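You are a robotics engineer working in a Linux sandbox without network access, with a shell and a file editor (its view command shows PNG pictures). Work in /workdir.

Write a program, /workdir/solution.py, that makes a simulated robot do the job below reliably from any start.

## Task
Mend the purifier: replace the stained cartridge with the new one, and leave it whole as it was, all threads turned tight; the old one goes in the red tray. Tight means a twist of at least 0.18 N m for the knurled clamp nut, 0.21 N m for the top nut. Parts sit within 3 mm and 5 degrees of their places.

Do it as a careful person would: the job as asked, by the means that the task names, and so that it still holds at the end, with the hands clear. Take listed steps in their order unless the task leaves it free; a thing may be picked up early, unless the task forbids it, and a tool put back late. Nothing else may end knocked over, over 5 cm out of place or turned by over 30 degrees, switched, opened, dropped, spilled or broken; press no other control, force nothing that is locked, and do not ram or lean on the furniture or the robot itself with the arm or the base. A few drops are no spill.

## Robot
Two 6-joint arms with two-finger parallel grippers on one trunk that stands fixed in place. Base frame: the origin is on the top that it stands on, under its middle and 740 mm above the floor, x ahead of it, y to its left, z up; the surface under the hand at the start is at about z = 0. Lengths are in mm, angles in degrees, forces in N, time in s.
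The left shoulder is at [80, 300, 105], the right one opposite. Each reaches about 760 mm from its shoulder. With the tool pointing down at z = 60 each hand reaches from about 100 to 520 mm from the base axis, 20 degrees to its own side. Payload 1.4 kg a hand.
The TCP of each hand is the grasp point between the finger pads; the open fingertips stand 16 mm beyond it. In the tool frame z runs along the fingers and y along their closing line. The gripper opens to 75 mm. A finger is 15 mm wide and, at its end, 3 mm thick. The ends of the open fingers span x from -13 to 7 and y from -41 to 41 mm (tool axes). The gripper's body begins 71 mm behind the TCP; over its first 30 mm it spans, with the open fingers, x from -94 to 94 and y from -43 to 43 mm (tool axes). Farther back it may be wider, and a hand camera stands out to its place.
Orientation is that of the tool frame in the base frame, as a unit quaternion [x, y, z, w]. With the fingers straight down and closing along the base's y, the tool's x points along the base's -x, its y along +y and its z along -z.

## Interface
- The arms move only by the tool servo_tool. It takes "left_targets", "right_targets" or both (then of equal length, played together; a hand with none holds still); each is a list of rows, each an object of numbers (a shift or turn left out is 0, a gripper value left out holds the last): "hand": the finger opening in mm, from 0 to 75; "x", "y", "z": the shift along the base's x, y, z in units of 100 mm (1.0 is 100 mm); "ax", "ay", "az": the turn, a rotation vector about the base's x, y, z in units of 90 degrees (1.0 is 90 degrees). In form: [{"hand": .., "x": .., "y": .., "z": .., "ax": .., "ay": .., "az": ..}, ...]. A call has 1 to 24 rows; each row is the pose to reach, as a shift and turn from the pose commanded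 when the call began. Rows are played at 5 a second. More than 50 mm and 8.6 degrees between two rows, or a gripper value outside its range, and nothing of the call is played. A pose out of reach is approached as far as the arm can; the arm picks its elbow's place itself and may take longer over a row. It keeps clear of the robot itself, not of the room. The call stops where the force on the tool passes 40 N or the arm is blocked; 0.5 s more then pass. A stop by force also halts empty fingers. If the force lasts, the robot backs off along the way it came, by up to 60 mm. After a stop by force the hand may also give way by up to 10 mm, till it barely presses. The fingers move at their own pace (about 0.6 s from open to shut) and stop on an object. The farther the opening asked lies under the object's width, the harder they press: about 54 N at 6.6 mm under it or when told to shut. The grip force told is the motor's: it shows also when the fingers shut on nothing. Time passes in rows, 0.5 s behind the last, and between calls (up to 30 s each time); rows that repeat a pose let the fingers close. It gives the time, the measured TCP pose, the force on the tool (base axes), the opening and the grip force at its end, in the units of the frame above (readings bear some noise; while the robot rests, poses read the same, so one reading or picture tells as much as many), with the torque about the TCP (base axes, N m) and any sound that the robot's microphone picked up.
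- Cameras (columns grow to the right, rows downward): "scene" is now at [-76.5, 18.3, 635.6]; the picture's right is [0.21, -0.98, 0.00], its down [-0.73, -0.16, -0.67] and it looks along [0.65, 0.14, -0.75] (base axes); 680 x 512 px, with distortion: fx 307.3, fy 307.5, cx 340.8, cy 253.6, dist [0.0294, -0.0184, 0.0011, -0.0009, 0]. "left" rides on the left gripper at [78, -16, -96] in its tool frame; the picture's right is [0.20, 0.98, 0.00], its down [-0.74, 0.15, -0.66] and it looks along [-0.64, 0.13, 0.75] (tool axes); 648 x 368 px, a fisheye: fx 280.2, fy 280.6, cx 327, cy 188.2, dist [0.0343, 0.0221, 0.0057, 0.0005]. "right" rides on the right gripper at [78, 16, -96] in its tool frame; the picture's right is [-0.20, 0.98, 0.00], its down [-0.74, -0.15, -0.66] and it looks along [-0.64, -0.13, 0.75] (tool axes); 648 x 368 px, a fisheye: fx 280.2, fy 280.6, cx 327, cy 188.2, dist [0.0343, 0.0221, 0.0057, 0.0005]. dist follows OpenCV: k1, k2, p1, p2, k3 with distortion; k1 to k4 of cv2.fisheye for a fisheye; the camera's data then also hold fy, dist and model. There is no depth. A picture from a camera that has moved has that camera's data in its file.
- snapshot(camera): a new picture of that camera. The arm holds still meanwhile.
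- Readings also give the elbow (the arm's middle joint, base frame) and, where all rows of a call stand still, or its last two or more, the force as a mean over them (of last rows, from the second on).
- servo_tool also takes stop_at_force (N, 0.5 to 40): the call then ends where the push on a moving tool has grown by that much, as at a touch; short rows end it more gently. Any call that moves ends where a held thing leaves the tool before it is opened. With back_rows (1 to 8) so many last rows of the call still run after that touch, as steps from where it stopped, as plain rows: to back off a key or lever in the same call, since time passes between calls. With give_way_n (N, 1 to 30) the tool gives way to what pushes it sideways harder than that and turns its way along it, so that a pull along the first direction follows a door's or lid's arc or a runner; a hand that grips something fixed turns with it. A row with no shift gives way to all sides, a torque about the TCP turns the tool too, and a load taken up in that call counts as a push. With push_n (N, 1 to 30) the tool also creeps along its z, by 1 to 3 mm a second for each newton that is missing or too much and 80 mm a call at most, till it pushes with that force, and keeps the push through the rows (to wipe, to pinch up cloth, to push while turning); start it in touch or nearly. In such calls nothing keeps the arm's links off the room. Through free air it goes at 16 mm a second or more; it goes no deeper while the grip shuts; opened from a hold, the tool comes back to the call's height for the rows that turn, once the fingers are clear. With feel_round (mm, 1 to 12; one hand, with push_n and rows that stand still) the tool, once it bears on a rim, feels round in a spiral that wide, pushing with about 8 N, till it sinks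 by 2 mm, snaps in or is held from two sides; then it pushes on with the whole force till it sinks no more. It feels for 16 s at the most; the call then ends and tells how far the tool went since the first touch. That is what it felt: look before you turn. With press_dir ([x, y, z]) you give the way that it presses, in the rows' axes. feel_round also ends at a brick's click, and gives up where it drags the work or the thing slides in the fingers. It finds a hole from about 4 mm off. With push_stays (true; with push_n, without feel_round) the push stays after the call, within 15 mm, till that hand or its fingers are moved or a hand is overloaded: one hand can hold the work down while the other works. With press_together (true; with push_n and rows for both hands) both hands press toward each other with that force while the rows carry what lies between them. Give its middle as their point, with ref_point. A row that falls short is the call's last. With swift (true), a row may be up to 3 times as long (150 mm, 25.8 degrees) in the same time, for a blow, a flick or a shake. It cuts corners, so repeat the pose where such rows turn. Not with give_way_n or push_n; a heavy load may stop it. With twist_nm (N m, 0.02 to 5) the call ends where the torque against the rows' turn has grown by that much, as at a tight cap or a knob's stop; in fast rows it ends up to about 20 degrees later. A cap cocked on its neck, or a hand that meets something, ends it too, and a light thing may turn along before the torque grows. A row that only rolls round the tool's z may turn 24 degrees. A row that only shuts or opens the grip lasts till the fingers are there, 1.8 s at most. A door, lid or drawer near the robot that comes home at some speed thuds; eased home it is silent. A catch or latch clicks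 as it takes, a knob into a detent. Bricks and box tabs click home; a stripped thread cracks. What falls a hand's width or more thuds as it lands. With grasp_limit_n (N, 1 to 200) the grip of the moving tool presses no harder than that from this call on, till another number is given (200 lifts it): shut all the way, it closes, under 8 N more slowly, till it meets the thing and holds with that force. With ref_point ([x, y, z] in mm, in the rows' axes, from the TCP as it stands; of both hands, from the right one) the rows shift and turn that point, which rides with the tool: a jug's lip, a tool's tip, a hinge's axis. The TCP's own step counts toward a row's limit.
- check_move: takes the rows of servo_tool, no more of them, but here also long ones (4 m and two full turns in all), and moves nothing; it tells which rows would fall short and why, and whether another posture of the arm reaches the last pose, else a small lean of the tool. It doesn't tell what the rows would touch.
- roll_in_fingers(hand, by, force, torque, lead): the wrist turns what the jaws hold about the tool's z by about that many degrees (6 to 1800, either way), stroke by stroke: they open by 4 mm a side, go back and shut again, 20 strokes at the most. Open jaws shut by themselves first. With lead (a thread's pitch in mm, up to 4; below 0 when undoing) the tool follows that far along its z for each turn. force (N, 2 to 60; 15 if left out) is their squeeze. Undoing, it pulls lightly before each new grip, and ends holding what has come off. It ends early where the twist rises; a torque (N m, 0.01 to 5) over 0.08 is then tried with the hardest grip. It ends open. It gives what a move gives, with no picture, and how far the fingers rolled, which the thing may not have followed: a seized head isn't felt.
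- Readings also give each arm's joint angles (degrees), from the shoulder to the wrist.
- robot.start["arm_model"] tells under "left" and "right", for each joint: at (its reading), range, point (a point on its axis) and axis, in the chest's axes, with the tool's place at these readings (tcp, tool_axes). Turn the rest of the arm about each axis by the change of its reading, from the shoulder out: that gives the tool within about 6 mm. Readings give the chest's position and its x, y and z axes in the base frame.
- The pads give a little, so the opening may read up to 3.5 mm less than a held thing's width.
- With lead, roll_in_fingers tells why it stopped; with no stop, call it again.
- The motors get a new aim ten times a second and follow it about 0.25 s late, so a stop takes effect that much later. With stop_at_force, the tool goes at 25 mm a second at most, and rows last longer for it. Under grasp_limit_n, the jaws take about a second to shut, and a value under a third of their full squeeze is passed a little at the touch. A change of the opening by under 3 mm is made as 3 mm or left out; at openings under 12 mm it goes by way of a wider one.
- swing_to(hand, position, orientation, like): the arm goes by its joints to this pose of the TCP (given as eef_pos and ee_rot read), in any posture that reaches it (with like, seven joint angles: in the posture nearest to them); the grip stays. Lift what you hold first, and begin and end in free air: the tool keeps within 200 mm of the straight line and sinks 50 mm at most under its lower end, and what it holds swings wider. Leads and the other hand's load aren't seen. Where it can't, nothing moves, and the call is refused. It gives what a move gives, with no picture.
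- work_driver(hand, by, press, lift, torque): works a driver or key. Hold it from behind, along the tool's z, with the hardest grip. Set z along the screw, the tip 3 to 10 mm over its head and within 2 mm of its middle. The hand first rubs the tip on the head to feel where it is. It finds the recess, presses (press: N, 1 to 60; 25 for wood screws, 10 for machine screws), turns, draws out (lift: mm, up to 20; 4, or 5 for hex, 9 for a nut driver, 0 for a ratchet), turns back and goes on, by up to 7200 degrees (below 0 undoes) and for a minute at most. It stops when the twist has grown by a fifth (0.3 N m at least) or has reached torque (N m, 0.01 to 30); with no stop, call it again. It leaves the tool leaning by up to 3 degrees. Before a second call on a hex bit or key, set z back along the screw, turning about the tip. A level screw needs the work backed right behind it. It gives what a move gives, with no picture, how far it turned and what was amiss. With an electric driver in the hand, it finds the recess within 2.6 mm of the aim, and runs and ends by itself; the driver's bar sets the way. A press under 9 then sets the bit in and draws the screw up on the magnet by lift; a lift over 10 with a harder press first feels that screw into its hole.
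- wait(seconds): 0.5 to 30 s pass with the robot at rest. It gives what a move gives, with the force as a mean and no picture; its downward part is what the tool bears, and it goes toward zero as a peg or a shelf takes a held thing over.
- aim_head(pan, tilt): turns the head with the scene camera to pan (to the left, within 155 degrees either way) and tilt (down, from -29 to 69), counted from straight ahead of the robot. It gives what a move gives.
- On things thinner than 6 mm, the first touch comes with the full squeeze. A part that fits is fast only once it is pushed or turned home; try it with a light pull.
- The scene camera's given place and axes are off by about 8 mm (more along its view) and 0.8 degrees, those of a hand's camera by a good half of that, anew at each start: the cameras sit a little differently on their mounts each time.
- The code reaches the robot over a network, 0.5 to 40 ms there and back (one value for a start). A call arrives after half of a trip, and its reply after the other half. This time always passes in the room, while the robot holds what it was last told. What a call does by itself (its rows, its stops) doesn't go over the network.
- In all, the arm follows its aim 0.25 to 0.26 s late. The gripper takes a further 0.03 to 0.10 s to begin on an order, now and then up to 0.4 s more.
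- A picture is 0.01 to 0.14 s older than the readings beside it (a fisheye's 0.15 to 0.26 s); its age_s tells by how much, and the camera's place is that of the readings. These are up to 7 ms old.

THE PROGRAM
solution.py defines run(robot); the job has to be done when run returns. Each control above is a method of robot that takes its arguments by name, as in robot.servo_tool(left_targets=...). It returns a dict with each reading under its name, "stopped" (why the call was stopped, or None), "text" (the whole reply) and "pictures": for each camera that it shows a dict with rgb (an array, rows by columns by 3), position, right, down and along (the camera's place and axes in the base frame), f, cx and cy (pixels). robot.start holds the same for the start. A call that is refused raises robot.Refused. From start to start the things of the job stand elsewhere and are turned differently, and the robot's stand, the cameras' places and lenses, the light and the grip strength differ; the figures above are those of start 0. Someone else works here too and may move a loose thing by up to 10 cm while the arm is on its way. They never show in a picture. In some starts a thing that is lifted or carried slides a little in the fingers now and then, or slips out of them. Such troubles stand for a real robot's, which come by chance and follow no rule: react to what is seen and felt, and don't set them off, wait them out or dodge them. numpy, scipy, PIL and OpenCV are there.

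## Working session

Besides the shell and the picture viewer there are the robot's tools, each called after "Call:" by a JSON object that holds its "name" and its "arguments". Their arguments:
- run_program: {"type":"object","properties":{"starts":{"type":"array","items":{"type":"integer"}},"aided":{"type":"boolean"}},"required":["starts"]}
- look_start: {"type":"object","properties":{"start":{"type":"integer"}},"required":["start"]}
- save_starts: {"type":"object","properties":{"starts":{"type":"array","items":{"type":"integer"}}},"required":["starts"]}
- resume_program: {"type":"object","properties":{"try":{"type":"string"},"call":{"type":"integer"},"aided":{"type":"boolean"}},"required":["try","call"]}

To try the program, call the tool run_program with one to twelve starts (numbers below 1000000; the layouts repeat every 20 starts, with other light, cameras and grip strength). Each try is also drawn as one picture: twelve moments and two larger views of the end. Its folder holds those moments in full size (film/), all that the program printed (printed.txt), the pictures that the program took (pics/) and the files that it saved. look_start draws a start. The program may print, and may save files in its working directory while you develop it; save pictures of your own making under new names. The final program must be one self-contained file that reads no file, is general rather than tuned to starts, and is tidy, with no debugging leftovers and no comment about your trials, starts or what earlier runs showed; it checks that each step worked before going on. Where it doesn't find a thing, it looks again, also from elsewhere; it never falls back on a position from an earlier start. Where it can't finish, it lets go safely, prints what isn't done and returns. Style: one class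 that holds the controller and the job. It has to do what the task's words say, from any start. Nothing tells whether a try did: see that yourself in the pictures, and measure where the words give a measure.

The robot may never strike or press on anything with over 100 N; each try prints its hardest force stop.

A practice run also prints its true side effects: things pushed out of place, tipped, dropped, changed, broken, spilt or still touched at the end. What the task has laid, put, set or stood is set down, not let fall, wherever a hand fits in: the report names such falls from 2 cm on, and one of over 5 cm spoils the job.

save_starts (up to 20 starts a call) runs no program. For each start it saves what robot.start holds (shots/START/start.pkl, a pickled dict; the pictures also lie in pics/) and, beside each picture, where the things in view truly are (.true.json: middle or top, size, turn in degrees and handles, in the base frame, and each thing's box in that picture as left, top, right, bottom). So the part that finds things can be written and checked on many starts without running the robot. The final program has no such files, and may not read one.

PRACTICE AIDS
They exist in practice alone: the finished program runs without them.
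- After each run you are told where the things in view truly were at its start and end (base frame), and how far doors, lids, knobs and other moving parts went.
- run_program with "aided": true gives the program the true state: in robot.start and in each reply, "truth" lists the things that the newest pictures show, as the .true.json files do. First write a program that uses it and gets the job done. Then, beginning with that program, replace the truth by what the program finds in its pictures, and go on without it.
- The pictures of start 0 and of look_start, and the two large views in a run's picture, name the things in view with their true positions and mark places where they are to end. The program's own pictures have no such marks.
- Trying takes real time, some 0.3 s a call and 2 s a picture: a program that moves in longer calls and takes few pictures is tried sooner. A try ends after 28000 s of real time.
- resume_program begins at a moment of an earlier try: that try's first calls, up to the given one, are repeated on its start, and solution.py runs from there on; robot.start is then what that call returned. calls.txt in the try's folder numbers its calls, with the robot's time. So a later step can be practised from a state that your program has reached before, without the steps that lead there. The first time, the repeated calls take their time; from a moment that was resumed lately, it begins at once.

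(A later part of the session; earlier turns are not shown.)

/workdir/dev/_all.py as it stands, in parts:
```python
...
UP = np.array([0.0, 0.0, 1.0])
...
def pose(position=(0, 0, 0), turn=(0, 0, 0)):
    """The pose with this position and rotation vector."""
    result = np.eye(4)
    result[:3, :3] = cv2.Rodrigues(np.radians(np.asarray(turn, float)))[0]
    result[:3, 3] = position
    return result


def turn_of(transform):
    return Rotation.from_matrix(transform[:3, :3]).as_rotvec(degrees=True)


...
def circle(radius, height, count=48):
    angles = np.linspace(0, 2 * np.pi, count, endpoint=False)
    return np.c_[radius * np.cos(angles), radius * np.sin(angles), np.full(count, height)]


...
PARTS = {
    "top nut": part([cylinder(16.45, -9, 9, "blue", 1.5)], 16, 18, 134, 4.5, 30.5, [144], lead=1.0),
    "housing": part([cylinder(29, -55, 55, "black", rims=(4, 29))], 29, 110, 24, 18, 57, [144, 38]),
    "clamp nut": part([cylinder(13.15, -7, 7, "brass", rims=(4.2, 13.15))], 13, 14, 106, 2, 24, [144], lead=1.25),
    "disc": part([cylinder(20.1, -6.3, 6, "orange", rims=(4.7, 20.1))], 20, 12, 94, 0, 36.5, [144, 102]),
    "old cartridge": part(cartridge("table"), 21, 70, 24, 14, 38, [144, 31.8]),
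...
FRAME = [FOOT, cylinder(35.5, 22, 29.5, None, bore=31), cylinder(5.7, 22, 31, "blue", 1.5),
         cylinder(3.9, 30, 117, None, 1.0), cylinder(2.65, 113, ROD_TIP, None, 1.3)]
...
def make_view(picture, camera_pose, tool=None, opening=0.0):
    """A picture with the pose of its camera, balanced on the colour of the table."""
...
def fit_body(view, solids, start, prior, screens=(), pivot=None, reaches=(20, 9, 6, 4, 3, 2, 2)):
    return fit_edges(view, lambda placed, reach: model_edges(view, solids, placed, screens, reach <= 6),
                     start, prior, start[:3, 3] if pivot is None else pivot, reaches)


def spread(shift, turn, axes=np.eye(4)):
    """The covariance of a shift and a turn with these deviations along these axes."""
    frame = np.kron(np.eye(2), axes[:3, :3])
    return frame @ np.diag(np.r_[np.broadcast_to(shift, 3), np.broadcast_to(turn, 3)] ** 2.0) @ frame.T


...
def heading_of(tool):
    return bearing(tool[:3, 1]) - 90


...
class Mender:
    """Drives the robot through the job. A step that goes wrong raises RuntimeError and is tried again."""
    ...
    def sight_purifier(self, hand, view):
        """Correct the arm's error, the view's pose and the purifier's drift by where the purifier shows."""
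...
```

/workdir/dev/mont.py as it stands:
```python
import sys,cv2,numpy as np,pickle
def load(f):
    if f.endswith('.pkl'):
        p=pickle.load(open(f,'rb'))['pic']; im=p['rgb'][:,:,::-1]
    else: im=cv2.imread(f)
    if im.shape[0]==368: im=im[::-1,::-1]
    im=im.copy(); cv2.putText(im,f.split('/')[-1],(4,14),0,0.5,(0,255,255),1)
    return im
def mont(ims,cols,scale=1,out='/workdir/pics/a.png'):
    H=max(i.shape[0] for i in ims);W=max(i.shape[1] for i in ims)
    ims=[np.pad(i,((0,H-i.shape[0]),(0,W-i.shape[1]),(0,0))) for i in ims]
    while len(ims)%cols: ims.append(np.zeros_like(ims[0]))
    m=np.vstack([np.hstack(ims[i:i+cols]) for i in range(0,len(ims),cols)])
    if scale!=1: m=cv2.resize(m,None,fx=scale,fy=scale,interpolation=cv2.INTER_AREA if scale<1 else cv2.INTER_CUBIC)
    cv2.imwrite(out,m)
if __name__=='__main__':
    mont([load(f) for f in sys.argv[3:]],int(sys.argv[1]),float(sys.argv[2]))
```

View /workdir/pics/a.png

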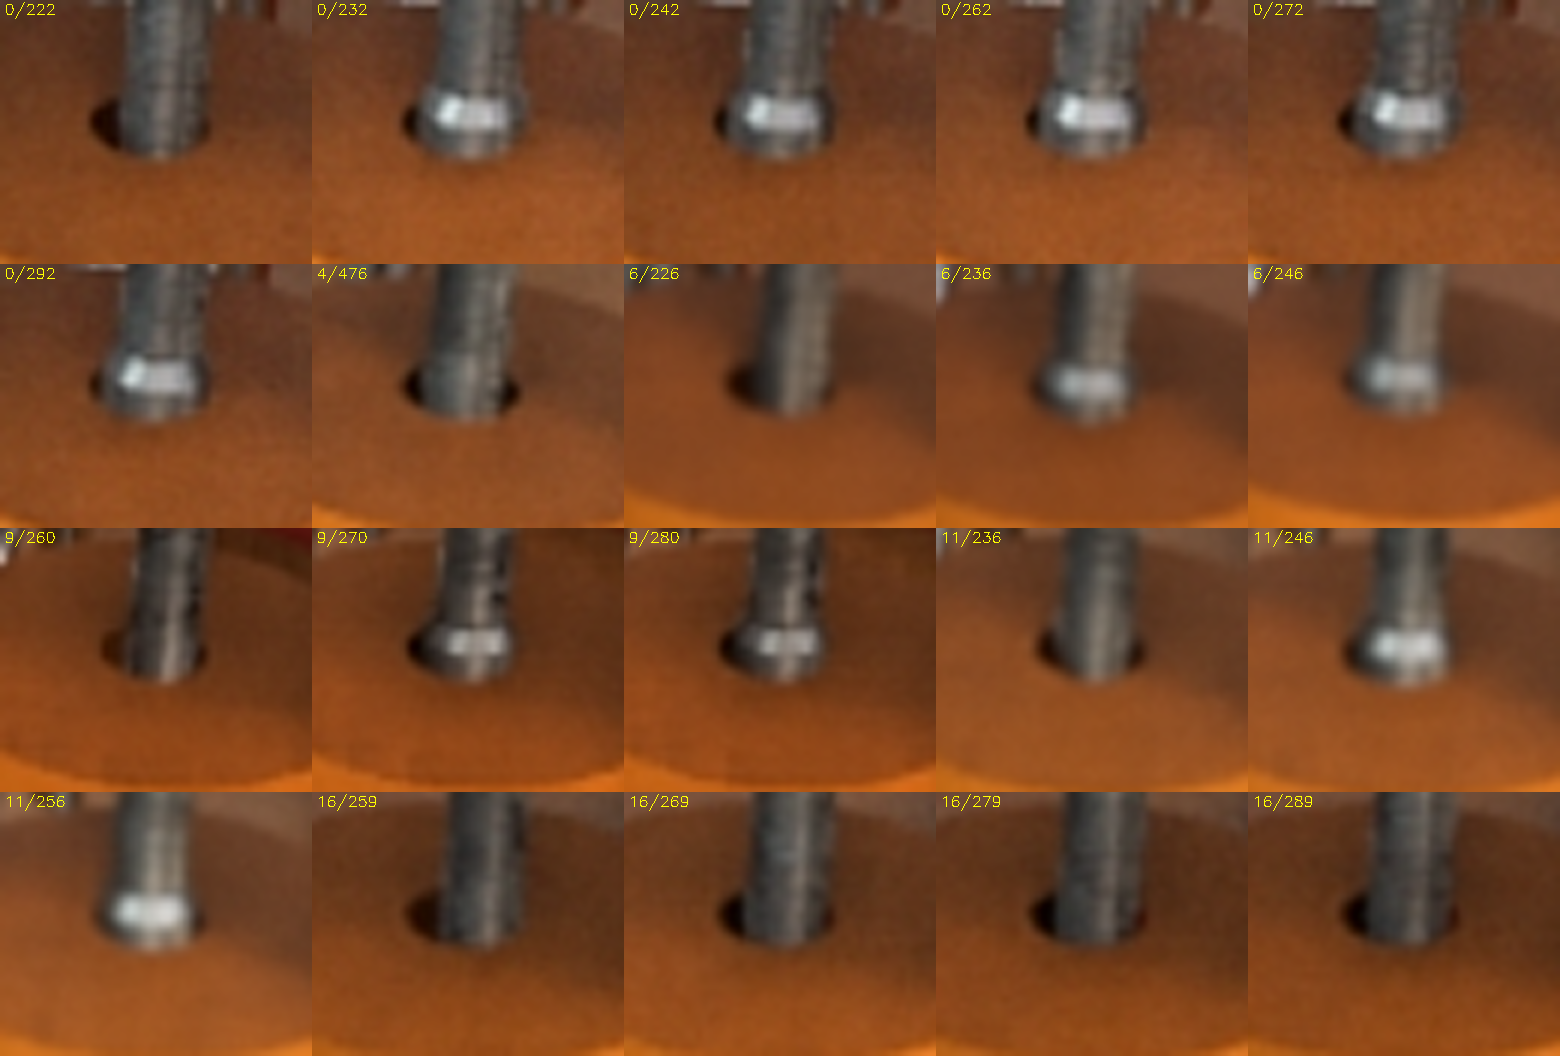

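```bash
cd /workdir/dev; cat > t8.py <<'E'
from T import *
import re,copy
def restore(d):
    m=Mender.__new__(Mender); m.__dict__.update(copy.deepcopy(d['state'])); m.reading=d['reading']; return m,make_view(d['pic'],d['pose'].copy(),None if d['tool'] is None else d['tool'].copy(),d['opening'])
if __name__=='__main__':
  res={}
  for s in (0,1,4,6,9,11,13,16):
    L=open(f'/workdir/runs/016_start{s}/log.txt').read().splitlines(); seen=set()
    for i,l in enumerate(L):
        g=re.match(r'\[(\d+) t\d+\]\s+before shut ([a-z ]+) \[\s*(\S+)\s+(\S+)',l)
        if g and abs(float(g[3]))<5 and abs(float(g[4]))<5 and g[2] not in seen:
            name=g[2]; seen.add(name); n=int(g[1])
            while not os.path.exists(f'/workdir/runs/016_start{s}/v{n}.pkl'): n-=1
            d=pickle.load(open(f'/workdir/runs/016_start{s}/v{n}.pkl','rb')); m,v=restore(d); hand=d['camera']
            st=m.stack; m.stack=st[:-1] if name not in('housing',) else st
            ok=m.sight_purifier(hand,v); size=PARTS[name]
            seat=m.purifier@pose((size.seat+size.height/2)*UP)
            f=fit_body(v,size.solids,seat,spread([4,4,4],1),[(m.purifier,FRAME)],reaches=(9,6,4,3,2,2))
            R=pose(turn=[0,0,heading_of(v.tool)])[:3,:3]; e=(f.pose[:3,3]-seat[:3,3])@R
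            res.setdefault(name,[]).append(e); print(s,n,name,hand,ok,e,turn_of(f.pose@inv(seat))@R,round(f.support,2),f.count)
  for k,e in res.items(): print(k,np.median(e,0),np.std(e,0))
E
python t8.py
```

```text
0 29 top nut left True [-0.5  -0.02 -0.05] [ 0.26 -0.1  -0.06] 0.94 58
0 75 housing left True [-0.51  0.03  0.14] [ 0.05  0.27 -0.01] 0.89 180
0 91 clamp nut left True [-0.15 -0.04  0.11] [-0.19  0.31 -0.  ] 0.77 63
0 139 disc left True [-0.51 -0.12  0.29] [-0.06  0.18  0.  ] 0.82 79
0 156 old cartridge left True [-0.19 -0.07 -0.58] [-0.06  0.78  0.  ] 0.84 188
1 47 top nut right True [ 1.1   0.11 -1.36] [-0.08 -0.52  0.01] 0.94 58
1 94 housing right True [-0.24 -0.06 -0.02] [-0.08  0.29 -0.03] 0.77 159
1 112 clamp nut right True [-0.03 -0.07 -0.17] [0.01 0.32 0.02] 0.61 50
1 162 disc right True [-0.54  0.17 -0.27] [0.23 0.58 0.02] 0.95 91
1 179 old cartridge right True [-0.6  -0.05 -0.83] [0.4  0.96 0.37] 0.75 172
4 31 top nut right True [ 0.49  0.09 -0.8 ] [ 0.18 -0.31  0.04] 0.95 59
4 81 housing right True [-0.68 -0.11  0.23] [-0.26  0.42  0.01] 0.79 157
4 98 clamp nut right True [ 0.47 -0.02 -0.4 ] [-0.4   0.28 -0.  ] 0.74 59
4 146 disc right True [-0.76  0.42  0.22] [-0.23  0.29  0.02] 0.94 90
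4 164 old cartridge right True [-0.14  0.22 -0.25] [ 0.13  0.85 -0.24] 0.78 178
6 29 top nut left True [-0.3  -0.05 -0.22] [-0.21 -0.05 -0.07] 0.9 56
6 79 housing left True [0.   0.07 0.  ] [ 0.14  0.06 -0.06] 0.79 161
6 97 clamp nut left True [ 0.67 -0.04 -0.6 ] [-0.03  0.07 -0.02] 0.69 55
6 144 disc left True [-0.69 -0.24  0.28] [-0.13  0.23 -0.02] 0.75 72
6 162 old cartridge left True [-0.39  0.5  -0.15] [ 0.11  0.76 -0.05] 0.76 172
9 30 top nut right True [ 1.01 -0.14 -0.98] [-0.11 -0.25 -0.04] 0.97 60
9 99 housing left True [ 0.33 -0.08  0.02] [-0.15 -0.26  0.  ] 0.84 178
9 118 clamp nut right True [-0.47  0.11  0.31] [-0.15  0.13 -0.  ] 0.71 57
9 179 disc left True [-0.69 -0.01  0.16] [-0.12 -0.05 -0.03] 0.88 84
9 198 old cartridge right True [-1.15 -0.46 -0.42] [ 0.17  0.8  -0.18] 0.71 163
11 29 top nut left True [-0.17 -0.01 -0.33] [ 0.35 -0.13 -0.05] 0.95 59
11 79 housing left True [-0.14  0.04 -0.01] [0.08 0.16 0.1 ] 0.92 186
11 97 clamp nut left True [-0.01 -0.1   0.  ] [-0.18  0.04  0.01] 0.82 67
11 148 disc left True [-0.48  0.04  0.28] [-0.13  0.04  0.04] 0.72 71
11 170 old cartridge right True [-0.78 -0.02 -0.38] [0.08 0.93 0.2 ] 0.74 170
13 56 top nut right True [ 0.84  0.03 -0.96] [-0.43 -0.28  0.07] 0.89 55
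13 108 housing right True [-0.13  0.04  0.03] [ 0.09  0.08 -0.06] 0.77 158
13 127 clamp nut right True [-0.19  0.02  0.04] [-0.01  0.32  0.03] 0.74 60
13 178 disc right True [-0.23  0.11 -0.18] [0.23 0.31 0.  ] 0.95 91
13 199 old cartridge right True [-0.46 -0.49 -0.57] [ 0.13  0.77 -0.45] 0.84 190
16 29 top nut right True [ 0.42 -0.05 -0.79] [-0.1  -0.14  0.04] 0.92 57
16 90 housing left True [-0.44  0.04  0.11] [0.13 0.15 0.05] 0.86 171
16 111 clamp nut right True [-1.08  0.19  0.67] [-0.16  0.14  0.01] 0.69 55
16 171 disc left True [-0.37 -0.1   0.2 ] [ 0.01  0.02 -0.03] 0.75 73
16 194 old cartridge right True [-0.29 -0.51 -0.14] [0.26 0.91 0.39] 0.79 179
top nut [ 0.45 -0.02 -0.79] [0.58 0.08 0.42]
housing [-0.19  0.03  0.02] [0.3  0.06 0.08]
clamp nut [-0.09 -0.03  0.02] [0.5  0.09 0.37]
disc [-0.52  0.02  0.21] [0.17 0.19 0.21]
old cartridge [-0.43 -0.06 -0.4 ] [0.31 0.34 0.22]
```

```bash
cd /workdir/runs; cat > ../dev/t9.py <<'E'
import re,sys,numpy as np,cv2
rows=[]
im=np.full((1000,1500,3),255,np.uint8)
for k,s in enumerate((0,6,9,11,16)):
    L=open(f'/workdir/runs/016_start{s}/log.txt').read().splitlines(); hd=0; out=[]
    for l in L:
        g=re.search(r'travel \w+ .* hd (-?\d+) ',l)
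        if g: hd=float(g[1])
        g=re.search(r'\[(\d+) t.*dab disc \[(.*?)\] \[(.*?)\] \[(.*?)\]',l)
        if g:
            h=np.array(g[2].split(),float); p=np.array(g[3].split(),float); F=np.array(g[4].split(','),float)
            if p[2]<110:
                c,sn=np.cos(np.radians(hd)),np.sin(np.radians(hd)); out.append([int(g[1]),*h,*p,F[0]*c+F[1]*sn,-F[0]*sn+F[1]*c,F[2]])
    out=np.array(out); print(s)
    for i in range(0,len(out),16): print('   ',np.round(out[i:i+16].mean(0),1),np.round(out[i:i+16,4:6].std(0),2))
    o=np.array([250+500*(k%3),250+500*(k//3)]); cv2.line(im,(o[0]-240,o[1]),(o[0]+240,o[1]),(200,200,200)); cv2.line(im,(o[0],o[1]-240),(o[0],o[1]+240),(200,200,200)); cv2.circle(im,tuple(o),80,(200,200,200))
    for r in out:
        q=np.int32(o+80*np.array([-r[5],-r[4]])); cv2.circle(im,tuple(q),3,(0,0,255) if r[6]>101 else (0,160,0),-1); cv2.line(im,tuple(q),tuple(np.int32(q+5*np.array([-r[8],-r[7]]))),(255,150,0))
cv2.imwrite('/workdir/pics/a.png',im)
E
python ../dev/t9.py
```

```text
0
    [ 2.430e+02 -4.000e-01 -2.000e-01  1.037e+02 -4.000e-01 -3.000e-01
  1.022e+02 -2.000e-01 -4.000e-01  5.500e+00] [0.2  0.48]
    [283.   -0.5  -0.3 103.7  -0.4  -0.3 102.3  -1.1  -0.9   5.2] [0.25 0.74]
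    [353.   -0.7  -0.5 103.8  -0.7  -0.4 102.1  -1.   -0.8   5.5] [0.13 0.35]
    [ 3.930e+02 -5.000e-01 -3.000e-01  1.038e+02 -4.000e-01 -3.000e-01
  1.022e+02 -1.400e+00 -1.400e+00  5.700e+00] [0.26 0.49]
    [ 4.620e+02 -5.000e-01 -3.000e-01  1.040e+02 -5.000e-01 -4.000e-01
  1.022e+02 -8.000e-01 -7.000e-01  5.100e+00] [0.25 0.56]
    [ 5.020e+02 -6.000e-01 -2.000e-01  1.037e+02 -5.000e-01 -3.000e-01
  1.022e+02 -1.300e+00 -1.400e+00  5.100e+00] [0.2  0.48]
    [ 5.730e+02 -5.000e-01 -4.000e-01  1.040e+02 -5.000e-01 -5.000e-01
  1.024e+02 -6.000e-01 -3.000e-01  4.800e+00] [0.13 0.58]
    [ 6.130e+02 -6.000e-01 -2.000e-01  1.035e+02 -5.000e-01 -3.000e-01
  1.022e+02 -1.000e+00 -1.200e+00  5.400e+00] [0.24 0.45]
    [ 6.830e+02 -4.000e-01 -2.000e-01  1.038e+02 -3.000e-01 -3.000e-01
  1.021e+02 -4.000e-01 -6.000e-01  5.500e+00] [0.2  0.53]
    [ 7.230e+02 -4.000e-01 -4.000e-01  1.038e+02 -3.000e-01 -4.000e-01
  1.020e+02 -7.000e-01 -1.000e+00  5.000e+00] [0.25 0.55]
    [ 8.987e+02 -6.000e-01 -4.000e-01  1.037e+02 -5.000e-01 -5.000e-01
  1.022e+02 -5.000e-01 -6.000e-01  4.900e+00] [0.28 0.56]
    [ 9.405e+02 -4.000e-01 -2.000e-01  1.040e+02 -3.000e-01 -3.000e-01
  1.022e+02 -1.100e+00 -1.100e+00  5.600e+00] [0.24 0.64]
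    [ 1.0077e+03 -3.0000e-01 -2.0000e-01  1.0370e+02 -2.0000e-01 -3.0000e-01
  1.0230e+02 -4.0000e-01 -3.0000e-01  5.4000e+00] [0.25 0.48]
    [ 1.0495e+03 -5.0000e-01 -2.0000e-01  1.0390e+02 -4.0000e-01 -4.0000e-01
  1.0230e+02 -9.0000e-01 -5.0000e-01  5.1000e+00] [0.22 0.83]
    [ 1.2132e+03 -4.0000e-01 -2.0000e-01  1.0400e+02 -2.0000e-01 -3.0000e-01
  1.0220e+02 -2.0000e-01 -1.0000e-01  5.4000e+00] [0.22 0.45]
    [ 1.2615e+03 -3.0000e-01 -3.0000e-01  1.0380e+02 -3.0000e-01 -3.0000e-01
  1.0220e+02 -6.0000e-01 -7.0000e-01  5.1000e+00] [0.26 0.63]
    [ 1.4666e+03 -5.0000e-01 -4.0000e-01  1.0380e+02 -2.0000e-01 -6.0000e-01
  1.0290e+02 -5.0000e-01  0.0000e+00  5.8000e+00] [0.94 0.57]
6
    [247.   -0.8  -0.3 103.8  -0.7  -0.4 102.1  -0.9  -0.4   5.7] [0.21 0.54]
    [287.   -1.1  -0.3 103.7  -0.8  -0.6 102.3  -2.6  -1.    6. ] [0.2  0.59]
    [ 3.550e+02 -9.000e-01 -2.000e-01  1.039e+02 -7.000e-01 -2.000e-01
  1.019e+02 -9.000e-01 -2.000e-01  5.300e+00] [0.16 0.43]
    [ 3.950e+02 -1.000e+00 -3.000e-01  1.038e+02 -7.000e-01 -3.000e-01
  1.022e+02 -3.100e+00 -2.000e-01  5.900e+00] [0.3  0.48]
    [ 4.630e+02 -1.000e+00 -2.000e-01  1.038e+02 -9.000e-01 -4.000e-01
  1.021e+02 -9.000e-01 -1.000e-01  5.700e+00] [0.13 0.56]
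    [ 5.030e+02 -1.100e+00 -3.000e-01  1.035e+02 -9.000e-01 -4.000e-01
  1.021e+02 -2.200e+00 -2.000e-01  6.000e+00] [0.16 0.68]
    [ 5.700e+02 -9.000e-01 -3.000e-01  1.038e+02 -7.000e-01 -2.000e-01
  1.020e+02 -1.200e+00 -4.000e-01  5.200e+00] [0.13 0.3 ]
    [ 6.100e+02 -8.000e-01 -2.000e-01  1.037e+02 -7.000e-01 -2.000e-01
  1.020e+02 -1.900e+00 -9.000e-01  5.800e+00] [0.16 0.56]
    [ 7.616e+02 -1.000e+00 -1.000e-01  1.035e+02 -8.000e-01 -4.000e-01
  1.019e+02 -1.300e+00 -3.000e-01  5.300e+00] [0.19 0.47]
    [ 8.035e+02 -1.100e+00 -1.000e-01  1.037e+02 -9.000e-01 -2.000e-01
  1.021e+02 -2.600e+00 -0.000e+00  6.100e+00] [0.24 0.78]
    [ 8.698e+02 -9.000e-01 -3.000e-01  1.038e+02 -8.000e-01 -2.000e-01
  1.021e+02 -9.000e-01 -4.000e-01  5.400e+00] [0.15 0.5 ]
    [ 9.115e+02 -9.000e-01 -1.000e-01  1.037e+02 -8.000e-01 -3.000e-01
  1.021e+02 -2.200e+00 -3.000e-01  5.500e+00] [0.2  0.79]
    [ 9.787e+02 -8.000e-01 -3.000e-01  1.038e+02 -7.000e-01 -3.000e-01
  1.020e+02 -1.100e+00 -4.000e-01  5.400e+00] [0.15 0.36]
    [ 1.0205e+03 -9.0000e-01 -3.0000e-01  1.0380e+02 -7.0000e-01 -2.0000e-01
  1.0190e+02 -2.0000e+00 -4.0000e-01  5.3000e+00] [0.13 0.6 ]
    [ 1.145e+03 -1.000e+00 -2.000e-01  1.038e+02 -9.000e-01 -3.000e-01
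  1.030e+02 -1.900e+00 -3.000e-01  8.400e+00] [0.47 0.5 ]
    [ 1.212e+03 -1.100e+00 -2.000e-01  1.035e+02 -9.000e-01 -3.000e-01
  1.020e+02 -1.500e+00 -5.000e-01  5.300e+00] [0.18 0.5 ]
    [ 1.2592e+03 -8.0000e-01 -2.0000e-01  1.0380e+02 -6.0000e-01 -3.0000e-01
  1.0220e+02 -2.2000e+00 -8.0000e-01  6.3000e+00] [0.29 0.4 ]
    [ 1.321e+03 -1.000e+00 -2.000e-01  1.036e+02 -8.000e-01 -2.000e-01
  1.020e+02 -1.200e+00 -5.000e-01  5.900e+00] [0.22 0.49]
    [ 1.3682e+03 -9.0000e-01 -2.0000e-01  1.0370e+02 -8.0000e-01 -3.0000e-01
  1.0210e+02 -2.4000e+00 -7.0000e-01  5.7000e+00] [0.26 0.59]
    [ 1.430e+03 -8.000e-01 -1.000e-01  1.035e+02 -7.000e-01 -2.000e-01
  1.019e+02 -1.000e+00 -3.000e-01  5.500e+00] [0.27 0.6 ]
    [ 1.465e+03 -8.000e-01 -2.000e-01  1.037e+02 -7.000e-01 -4.000e-01
  1.020e+02 -2.500e+00 -3.000e-01  6.000e+00] [0.17 0.57]
9
    [ 2.810e+02 -7.000e-01 -4.000e-01  1.039e+02 -6.000e-01 -5.000e-01
  1.025e+02 -1.000e-01 -4.000e-01  4.600e+00] [0.28 0.47]
    [ 3.210e+02 -7.000e-01 -3.000e-01  1.037e+02 -6.000e-01 -4.000e-01
  1.024e+02 -1.300e+00 -1.200e+00  4.900e+00] [0.16 0.43]
    [392.   -0.7  -0.5 104.   -0.7  -0.5 102.5  -0.4  -0.7   5.1] [0.28 0.48]
    [ 4.320e+02 -1.000e+00 -3.000e-01  1.036e+02 -8.000e-01 -5.000e-01
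  1.027e+02 -1.300e+00 -1.200e+00  5.400e+00] [0.18 0.4 ]
    [ 5.030e+02 -6.000e-01 -3.000e-01  1.040e+02 -5.000e-01 -4.000e-01
  1.023e+02  0.000e+00 -4.000e-01  5.000e+00] [0.25 0.59]
    [ 5.430e+02 -6.000e-01 -2.000e-01  1.036e+02 -5.000e-01 -5.000e-01
  1.024e+02 -7.000e-01 -7.000e-01  5.500e+00] [0.3  0.69]
11
    [ 2.570e+02 -4.000e-01 -1.000e-01  1.039e+02 -3.000e-01 -2.000e-01
  1.022e+02 -1.200e+00 -3.000e-01  4.900e+00] [0.23 0.5 ]
    [ 2.970e+02 -3.000e-01 -0.000e+00  1.039e+02 -2.000e-01 -1.000e-01
  1.021e+02 -1.400e+00 -6.000e-01  5.300e+00] [0.27 0.68]
    [ 3.630e+02 -3.000e-01 -2.000e-01  1.039e+02 -2.000e-01 -1.000e-01
  1.021e+02 -1.100e+00 -1.000e-01  4.900e+00] [0.17 0.42]
    [ 4.030e+02 -7.000e-01 -1.000e-01  1.037e+02 -5.000e-01 -1.000e-01
  1.025e+02 -2.300e+00 -6.000e-01  5.600e+00] [0.25 0.69]
    [ 4.74e+02 -4.00e-01 -2.00e-01  1.04e+02 -3.00e-01 -1.00e-01  1.02e+02
 -1.40e+00 -4.00e-01  5.20e+00] [0.22 0.45]
    [ 5.140e+02 -5.000e-01 -0.000e+00  1.039e+02 -4.000e-01 -2.000e-01
  1.022e+02 -1.500e+00 -7.000e-01  5.100e+00] [0.19 0.5 ]
    [ 5.830e+02 -7.000e-01 -1.000e-01  1.040e+02 -5.000e-01 -1.000e-01
  1.021e+02 -1.100e+00 -3.000e-01  5.600e+00] [0.18 0.49]
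    [ 6.230e+02 -5.000e-01 -1.000e-01  1.038e+02 -4.000e-01 -1.000e-01
  1.022e+02 -2.100e+00 -4.000e-01  5.600e+00] [0.21 0.47]
    [ 6.92e+02 -5.00e-01 -0.00e+00  1.04e+02 -4.00e-01 -2.00e-01  1.02e+02
 -1.20e+00 -2.00e-01  5.20e+00] [0.27 0.52]
    [ 7.320e+02 -7.000e-01 -2.000e-01  1.038e+02 -6.000e-01 -2.000e-01
  1.022e+02 -2.100e+00 -5.000e-01  5.900e+00] [0.22 0.45]
    [ 8.747e+02 -9.000e-01 -1.000e-01  1.035e+02 -8.000e-01 -1.000e-01
  1.019e+02 -1.700e+00 -4.000e-01  5.300e+00] [0.35 0.42]
    [ 9.165e+02 -8.000e-01 -0.000e+00  1.038e+02 -7.000e-01 -0.000e+00
  1.022e+02 -2.500e+00 -5.000e-01  6.400e+00] [0.15 0.37]
    [ 9.735e+02 -8.000e-01  2.000e-01  1.008e+02 -6.000e-01 -1.000e-01
  9.940e+01 -3.600e+00 -7.000e-01  1.200e+01] [0.35 0.2 ]
16
    [ 4.960e+02 -7.000e-01  3.000e-01  1.041e+02 -6.000e-01  1.000e-01
  1.028e+02  3.000e-01  4.000e-01  5.100e+00] [0.19 0.46]
    [ 5.360e+02 -7.000e-01  3.000e-01  1.040e+02 -7.000e-01  2.000e-01
  1.027e+02 -8.000e-01  5.000e-01  4.300e+00] [0.21 0.55]
    [ 6.970e+02  1.000e+00  2.000e-01  1.066e+02  8.000e-01 -3.000e-01
  9.940e+01  1.200e+00 -4.000e-01  1.400e+00] [0. 0.]
```

View /workdir/pics/a.png

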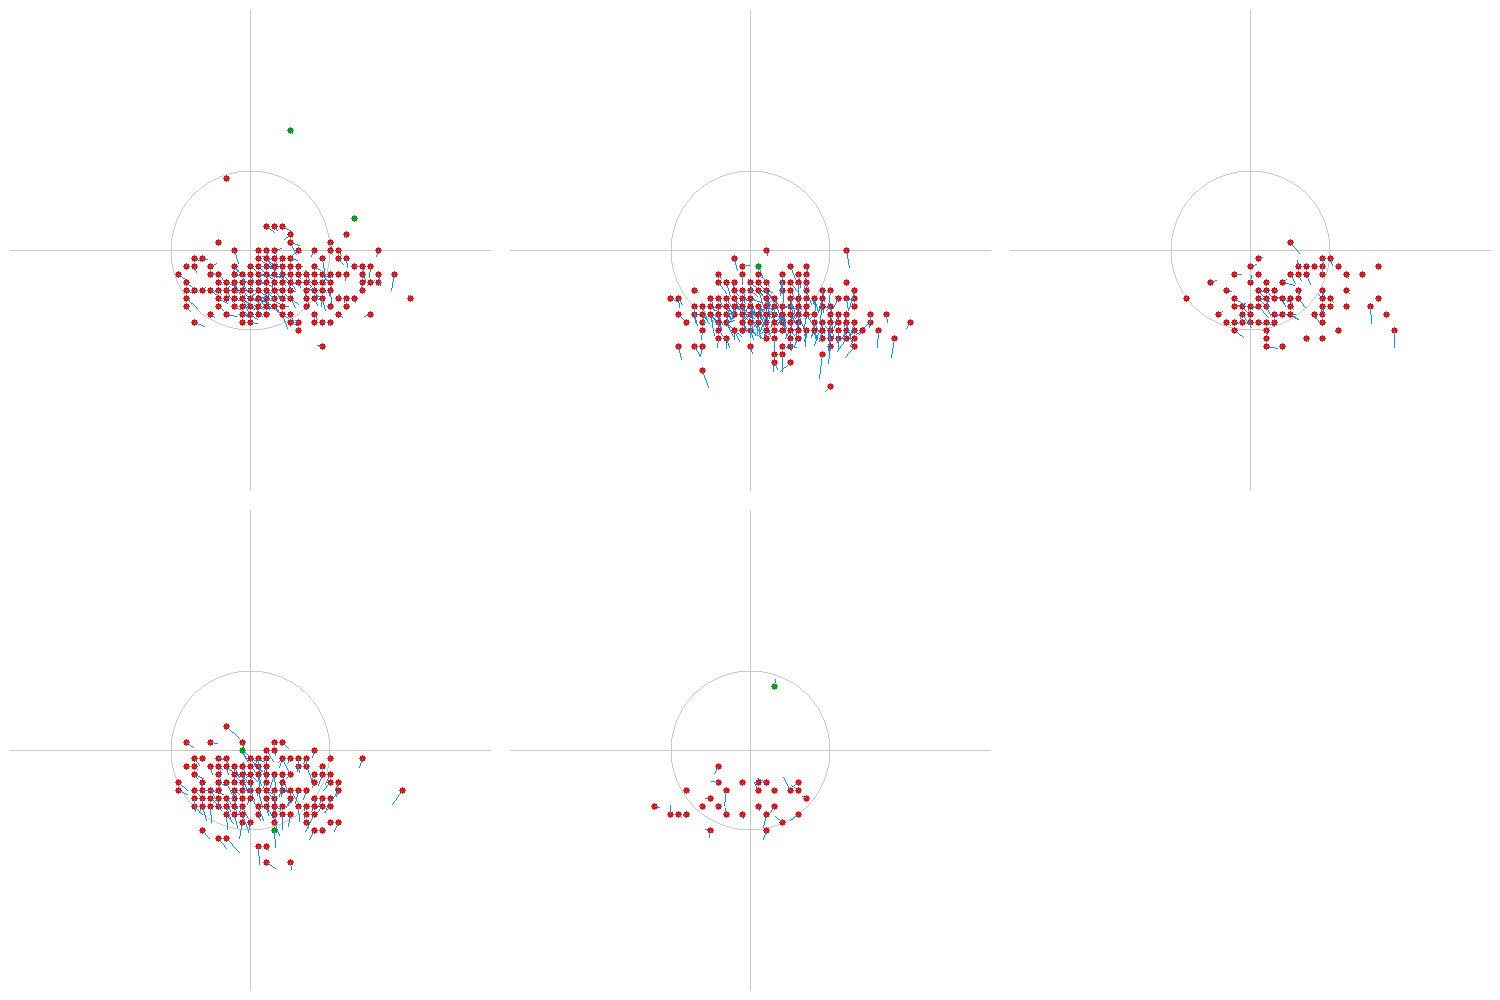

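```bash
cd /workdir/runs; awk -F'[[ ]' '$2>=176 && $2<=215' 016_start4/log.txt | cut -c1-170; echo ...;  awk -F'[[ ]' '$2>=272 && $2<=312' 016_start4/log.txt | cut -c1-170; echo ...; awk -F'[[ ]' '$2>=428 && $2<=446' 016_start4/log.txt | cut -c1-170
```

```text
[176 t309]   travel right [ 268.4 -336.8  196.3] hd -10 pitch 16 miss [0.4 0.2 1.8] w 75.0
[177 t311]   travel left [336.2 167.8 109.2] hd -26 pitch 32 miss [-1.2 -0.7  1.6] w 64.1
[178 t311]   spot new cartridge True [339.1 160.4  43.7] [0. 0. 1.] ['0.93/0.95', '0.93/0.95', '0.35/0.25', '0.22/0.27']
[182 t315]   spot new cartridge True [339.3 159.9  44.4] [0. 0. 1.] ['0.85/0.87', '0.84/0.88', '0.24/0.29', '0.17/0.20']
[185 t318]   before shut new cartridge [-38.7 198.3  64.7] hd -25.8 F [-0.2, -0.3, 0.1] T [-0.02, 0.0, 0.04] w 64.1
[186 t319]   shut [-38.  197.4   9.7] hd -25.6 F [-1.2, 0.1, 0.3] T [0.02, -0.01, 0.01] w 40.6
[188 t321]   grip new cartridge True [-0.8 -0.2 -0.5] [0.6 1.9 0. ] s0.88 n176 w 40.6
[191 t326]   travel left [373.2 -36.4 219.5] hd -17 pitch 34 miss [-0.6  0.   2.1] w 39.8
[192 t326]   grip new cartridge True [0.4 0.4 0.3] [-0.6  0.9  0.2] s0.85 n168 w 39.8
[192 t326]   sight left False [0. 0. 0.] [0. 0. 0.] s0.77 n30 drift [0. 0.] 0.0
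[196 t329]   grip new cartridge True [-0. -0.  0.] [-0.1  0.1  0. ] s0.79 n155 w 39.8
[196 t329]   sight left False [0. 0. 0.] [ 0.  0. -0.] s0.84 n38 drift [0. 0.] 0.0
[199 t333]     dab new cartridge [  1.1   0.4 149. ] [  1.2   0.3 149.1] [0.7, -1.5, 3.5]
[201 t335]     dab new cartridge [ -1.1  -0.3 148.9] [  0.7   1.1 148.7] [-0.6, -0.7, 3.1]
[203 t338]     dab new cartridge [  0.9  -0.2 149.1] [  1.4  -0.1 148.8] [-0.7, -1.1, 3.8]
[205 t340]     dab new cartridge [  1.    0.3 149. ] [  1.3   0.6 148.7] [-0.4, -0.8, 4.1]
[206 t340]   grip new cartridge True [ 0. -0. -0.] [-0.2  0.2  0. ] s0.80 n157 w 39.8
[206 t340]   sight left False [0. 0. 0.] [-0.  0.  0.] s0.79 n34 drift [0. 0.] 0.0
[209 t344]     dab new cartridge [ -0.2   0.2 149.1] [  0.2   0.9 148.7] [0.5, -0.5, 4.1]
[211 t347]     dab new cartridge [  0.5   1.  149.1] [  0.5   1.1 148.8] [0.5, -2.5, 6.3]
[213 t349]     dab new cartridge [ -0.   -0.  148.9] [  0.2   0.6 148.5] [1.3, -2.8, 5.3]
[215 t352]     dab new cartridge [ -0.1  -0.2 148.9] [  0.5  -1.1 148.7] [0.0, 0.1, 4.2]
...
[273 t419]     dab new cartridge [  0.3  -0.6 148. ] [  0.4  -0.7 147.8] [-0.5, 1.7, 8.0]
[275 t421]     dab new cartridge [  0.8  -0.6 147.9] [  0.9  -0.6 147.7] [-2.4, 2.0, 9.9]
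[275 t421] SETBACK RuntimeError("the new cartridge doesn't go down the rod") ['step:1493', 'put_on:1434', 'pass_gate:1561', 'pass_gate:1402']
[275 t421] checkpoint stack [] held new cartridge fitted 0 wall 936
[279 t428]   travel left [336.6 299.1 105.4] hd 15 pitch 47 miss [ 0.2 -0.   0.4] w 38.4
[280 t428]   grip new cartridge True [ 0.9 -0.  -0.4] [-0.1  0.6 -0.1] s0.71 n117 w 38.4
[283 t432]   press 1.3 [-35.  337.    1.4] hd 15.0 F [-0.6, 1.4, 1.4] T [-0.05, 0.11, -0.01] w 38.4
[285 t434] checkpoint stack [] held None fitted 0 wall 967
[286 t436]   travel left [338.1 299.2 108.5] hd 0 pitch 33 miss [ 0.8 -1.2  1.7] w 64.4
[287 t436]   spot new cartridge True [343.1 301.2  34.7] [0. 0. 1.] ['0.93/0.96', '0.93/0.95', '0.28/0.18', '0.15/0.22']
[291 t440]   spot new cartridge True [342.4 300.9  35.5] [0. 0. 1.] ['0.84/0.90', '0.84/0.91', '0.26/0.23', '0.25/0.28']
[294 t444]   before shut new cartridge [-35.6 338.8  56.1] hd -0.1 F [0.0, -0.1, -0.6] T [-0.03, -0.01, 0.02] w 64.4
[295 t445]   shut [-34.8 338.    0.8] hd -0.3 F [0.7, 0.0, -0.5] T [0.02, -0.05, -0.03] w 40.6
[297 t447]   grip new cartridge True [-0.6  0.1 -0.3] [-0.1  2.5 -0.2] s0.87 n175 w 40.6
[298 t451]   travel left [372.9 -36.4 219.2] hd -17 pitch 35 miss [ 0.7 -0.2  0.3] w 40.6
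[299 t451]   grip new cartridge True [-0.6  0.1  0.2] [-0.2  0.1  0.1] s0.78 n156 w 40.6
[299 t451]   sight left False [0. 0. 0.] [0. 0. 0.] s0.78 n29 drift [0. 0.] 0.0
[304 t455]   grip new cartridge True [ 0.3 -0.1 -0.1] [ 0.3 -0.1  0. ] s0.80 n160 w 40.6
[304 t455]   sight left False [0. 0. 0.] [ 0.  0. -0.] s0.81 n39 drift [0. 0.] 0.0
[307 t459]     dab new cartridge [  1.2   0.2 149.4] [  0.5  -0.9 148.8] [0.0, -0.5, 3.1]
[309 t461]     dab new cartridge [ -0.6  -1.  149.5] [ -0.   -0.5 149. ] [1.0, -3.1, 5.6]
[311 t464]     dab new cartridge [  0.2  -0.2 149.1] [  0.3  -0.5 148.8] [0.0, -0.4, 3.6]
...
[428 t600]     dab new cartridge [  0.9  -0.7 148.8] [  0.4  -1.6 148.6] [2.0, -2.9, 6.5]
[429 t600]   grip new cartridge True [-0.1 -0.  -0. ] [-0.1  0.3 -0.1] s0.81 n159 w 40.3
[429 t600]   sight left False [0. 0. 0.] [ 0. -0. -0.] s0.88 n43 drift [0. 0.] 0.0
[432 t604]     dab new cartridge [  1.6   0.1 148.7] [  1.4  -0.  148.4] [-0.9, 0.7, 3.9]
[434 t607]     dab new cartridge [ -1.4   0.2 148.5] [ -0.2   0.6 148.2] [-0.2, -0.2, 5.8]
[436 t609]     dab new cartridge [  0.1   1.1 148.6] [  0.5   1.1 148.2] [-0.6, 1.2, 5.9]
[438 t612]     dab new cartridge [  1.4   1.9 148.6] [  1.7   1.2 147.9] [-0.1, 0.5, 6.3]
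[439 t612]   grip new cartridge True [-1.3 -0.1  0.1] [ 0.3  2.1 -0. ] s0.77 n152 w 40.3
[439 t612]   sight left False [0. 0. 0.] [ 0. -0.  0.] s0.84 n38 drift [0. 0.] 0.0
[442 t616]     dab new cartridge [ -5.1  -0.9 129.4] [ -2.8  -1.3 124.6] [1.4, -2.3, -0.4]
[442 t616]   GATE new cartridge 144 calls 35 [ -2.8  -1.3 124.6]
[444 t618]   grip new cartridge True [-1.7 -0.4  0.2] [ 0.3  3.3 -0.5] s0.83 n164 w 40.3
[444 t618]   sight left True [ 3.   2.9 -5.3] [ 0.8  0.3 -0.3] s0.90 n219 drift [-0.5 -0.1] 0.5
```

```bash
cd /workdir/runs; awk -F'[[ ]' '$2>=844 && $2<=853' 016_start0/log.txt | cut -c1-220; echo ...;  awk -F'[[ ]' '$2>=703 && $2<=714' 016_start6/log.txt | cut -c1-220; echo ...; awk -F'[[ ]' '$2>=668 && $2<=676' 016_start9/log.txt | cut -c1-220; echo ...;  awk -F'[[ ]' '$2>=660 && $2<=700' 016_start16/log.txt | cut -c1-170
```

```text
[846 t1072]     dab disc [  0.9  -1.4 118.5] [  0.9  -1.5 117.9] [-6.7, 6.5, 34.4]
[848 t1074]     dab disc [  1.2   0.4 118. ] [  1.2  -0.4 117.2] [-7.8, 5.8, 36.6]
[850 t1077]     dab disc [  1.2  -1.4 117.6] [  1.2  -1.5 117. ] [-6.7, 5.5, 35.9]
[851 t1078]   ! servo_tool stopped in row 3 (left hand): the force on the tool passed its limit at 40 N (the readings are from after the stop); the commanded pose is now the measured one {'stops so far': '1, the hardest 
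[852 t1079]   ! servo_tool None {'stops so far': '1, the hardest at 40 N'}
[852 t1079]     dab disc [ -0.4  -0.8 101.9] [  0.4  -1.3 100. ] [-0.1, -0.3, 3.6]
[852 t1079]   GATE disc 102 calls 81 [  0.4  -1.3 100. ]
[853 t1080]   ! servo_tool None {'stops so far': '1, the hardest at 40 N'}
[853 t1080]   press 5.1 [-0.1 -0.6 99.1] hd -37.5 F [-1.1, 0.0, 6.5] T [0.17, 0.0, 0.04] w 36.0
[853 t1080] SETBACK RuntimeError("the disc doesn't reach its seat") ['step:1493', 'put_on:1438']
[853 t1080] checkpoint stack ['new cartridge'] held disc fitted 1 wall 2623
...
[703 t925]     dab disc [ -0.1  -0.1 118.3] [ -0.1  -0.5 118.1] [-4.8, 8.1, 34.5]
[705 t928]     dab disc [ -0.1   0.5 118. ] [  0.2   0.1 117.8] [-4.4, 6.1, 35.9]
[707 t930]     dab disc [  0.    0.7 117.8] [  0.4   0.3 117.2] [-4.6, 6.2, 35.4]
[708 t930]   grip disc True [0. 0. 0.] [ 0.1  0.9 -0.1] s0.17 n17 w 36.0
[708 t930]   sight left True [-0.2 -0.   1.1] [-0.3 -0.  -0. ] s0.83 n292 drift [0. 0.] 0.0
[711 t934]   ! servo_tool stopped in row 3 (left hand): the force on the tool passed its limit at 42 N (the readings are from after the stop); the commanded pose is now the measured one {'stops so far': '1, the hardest a
[711 t934]     dab disc [ -0.   -0.7 118.5] [ -2.6   0.  123. ] [-1.0, 1.7, 2.3]
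[712 t936]   ! servo_tool None {'stops so far': '1, the hardest at 42 N'}
[713 t937]   ! servo_tool None {'stops so far': '1, the hardest at 42 N'}
[713 t937]     dab disc [-0.5  0.4 99.5] [-0.2 -0.1 98.7] [-2.1, 1.1, 4.2]
[713 t937]   GATE disc 102 calls 57 [-0.2 -0.1 98.7]
[714 t938]   ! servo_tool None {'stops so far': '1, the hardest at 42 N'}
[714 t938]   press 4.3 [-0.4 -0.2 98.3] hd -51.8 F [-1.4, 2.9, 8.7] T [0.03, 0.06, -0.05] w 36.0
[714 t938] SETBACK RuntimeError("the disc doesn't reach its seat") ['step:1493', 'put_on:1438']
[714 t938] checkpoint stack ['new cartridge'] held disc fitted 1 wall 2249
...
[669 t876]     dab disc [  1.1  -0.4 118.1] [  0.2  -0.5 116.6] [-3.4, 6.2, 31.8]
[671 t879]     dab disc [  1.1  -0.3 117.8] [  0.2  -0.3 116.6] [-4.8, 7.4, 29.5]
[671 t879] SETBACK RuntimeError("the disc doesn't go down the rod") ['step:1493', 'put_on:1434', 'pass_gate:1561', 'pass_gate:1402']
[671 t879] checkpoint stack ['new cartridge'] held disc fitted 1 wall 2102
[673 t883]   ! servo_tool stopped in row 11 (left hand): the force on the tool passed its limit at 40 N (the readings are from after the stop); the commanded pose is now the measured one {'stops so far': '1, the hardest 
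[673 t883] SETBACK RuntimeError('the left hand was stopped on its way') ['step:1483', 'park:1220', 'travel:1574', 'travel:841']
[673 t883] checkpoint stack ['new cartridge'] held disc fitted 1 wall 2114
[674 t884]   ! servo_tool stopped in row 4 (left hand): the force on the tool passed its limit at 49 N (the readings are from after the stop); the commanded pose is now the measured one {'stops so far': '2, the hardest a
[674 t884] SETBACK RuntimeError('the left hand was stopped on its way') ['step:1483', 'park:1220', 'travel:1574', 'travel:841']
[674 t884] checkpoint stack ['new cartridge'] held disc fitted 1 wall 2119
[675 t885]   ! servo_tool stopped in row 4 (left hand): the force on the tool passed its limit at 45 N (the readings are from after the stop); the commanded pose is now the measured one {'stops so far': '3, the hardest a
[675 t885] SETBACK RuntimeError('the left hand was stopped on its way') ['step:1483', 'park:1220', 'travel:1574', 'travel:841']
[675 t885] checkpoint stack ['new cartridge'] held disc fitted 1 wall 2123
[676 t887]   ! servo_tool stopped in row 4 (left hand): the force on the tool passed its limit at 45 N (the readings are from after the stop); the commanded pose is now the measured one {'stops so far': '4, the hardest a
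[676 t887] SETBACK RuntimeError('the left hand was stopped on its way') ['step:1483', 'park:1220', 'travel:1574', 'travel:841']
[676 t887] checkpoint stack ['new cartridge'] held disc fitted 1 wall 2129
...
[661 t884]     dab disc [  0.7  -0.4 118.5] [  0.9  -0.3 116.8] [-0.9, 6.2, 24.1]
[663 t887]     dab disc [  0.9   0.4 118.2] [  1.2   0.2 115.1] [-2.4, 6.7, 23.6]
[663 t887] SETBACK RuntimeError("the disc doesn't go down the rod") ['step:1493', 'put_on:1434', 'pass_gate:1561', 'pass_gate:1402']
[663 t887] checkpoint stack ['new cartridge'] held disc fitted 1 wall 2132
[667 t893]   travel left [277.7  62.4  49.1] hd -48 pitch 22 miss [0.8 0.1 0.6] w 36.1
[668 t893]   grip disc True [ 0.3  0.1 -0. ] [ 0.2  0.2 -0.1] s0.87 n71 w 36.1
[672 t898]   press -0.9 [112.7 109.1  -0.9] hd -47.3 F [0.6, -0.7, 5.4] T [0.12, 0.09, -0.02] w 36.1
[674 t900] checkpoint stack ['new cartridge'] held None fitted 1 wall 2162
[675 t901]   travel left [278.3  61.3  49.2] hd -47 pitch 20 miss [ 1.2 -0.8  2.2] w 62.1
[676 t901]   spot disc True [282.6  60.    4.8] [0. 0. 1.] ['0.90/0.96', '0.90/0.96', '0.37/0.18']
[679 t904]   spot disc True [281.6  59.2   5. ] [0. 0. 1.] ['0.63/0.93', '0.63/0.94', '0.24/0.22']
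[681 t906]   before shut disc [113.2 109.7  10.8] hd -47.6 F [-0.3, 1.0, 0.0] T [-0.02, 0.02, -0.02] w 62.1
[682 t907]   shut [113.6 109.3  -1.1] hd -47.6 F [0.5, 1.3, -0.7] T [0.03, -0.02, 0.0] w 36.1
[684 t909]   grip disc True [-0.8  0.2  0.3] [-0.3  0.4  0.1] s0.82 n68 w 36.1
[686 t913]   travel left [167.1 -47.7 175.8] hd -73 pitch 20 miss [-0.1  0.5 -0.6] w 36.1
[687 t913]   grip disc True [ 0.1 -0.  -0.2] [-0.   0.4 -0. ] s0.76 n63 w 36.1
[687 t913]   sight left False [0. 0. 0.] [-0.  0.  0.] s0.06 n19 drift [0. 0.] -0.0
[689 t914]   grip disc True [-0.1 -0.   0. ] [ 0.   0.1 -0. ] s0.75 n62 w 36.1
[689 t914]   sight left False [0. 0. 0.] [-0.  0. -0.] s0.04 n12 drift [0. 0.] -0.0
[692 t919]     dab disc [ -0.3  -0.5 145.3] [ -0.3   0.  138.9] [-0.9, 0.1, 0.1]
[692 t919]   GATE disc 144 calls 5 [ -0.3   0.  138.9]
[694 t920]   grip disc True [-0.1  0.   0.1] [-0.1  0.2  0. ] s0.76 n63 w 36.1
[694 t920]   sight left False [0. 0. 0.] [-0. -0. -0.] s0.06 n21 drift [0. 0.] -0.0
[697 t924]     dab disc [  1.    0.2 106.6] [ 0.8 -0.3 99.4] [0.0, -1.3, 1.4]
[697 t924]   GATE disc 102 calls 5 [ 0.8 -0.3 99.4]
[698 t925]   press 1.4 [-1.6 -1.1 95.4] hd -73.2 F [-0.5, -1.4, 1.4] T [0.0, -0.09, 0.0] w 36.1
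```

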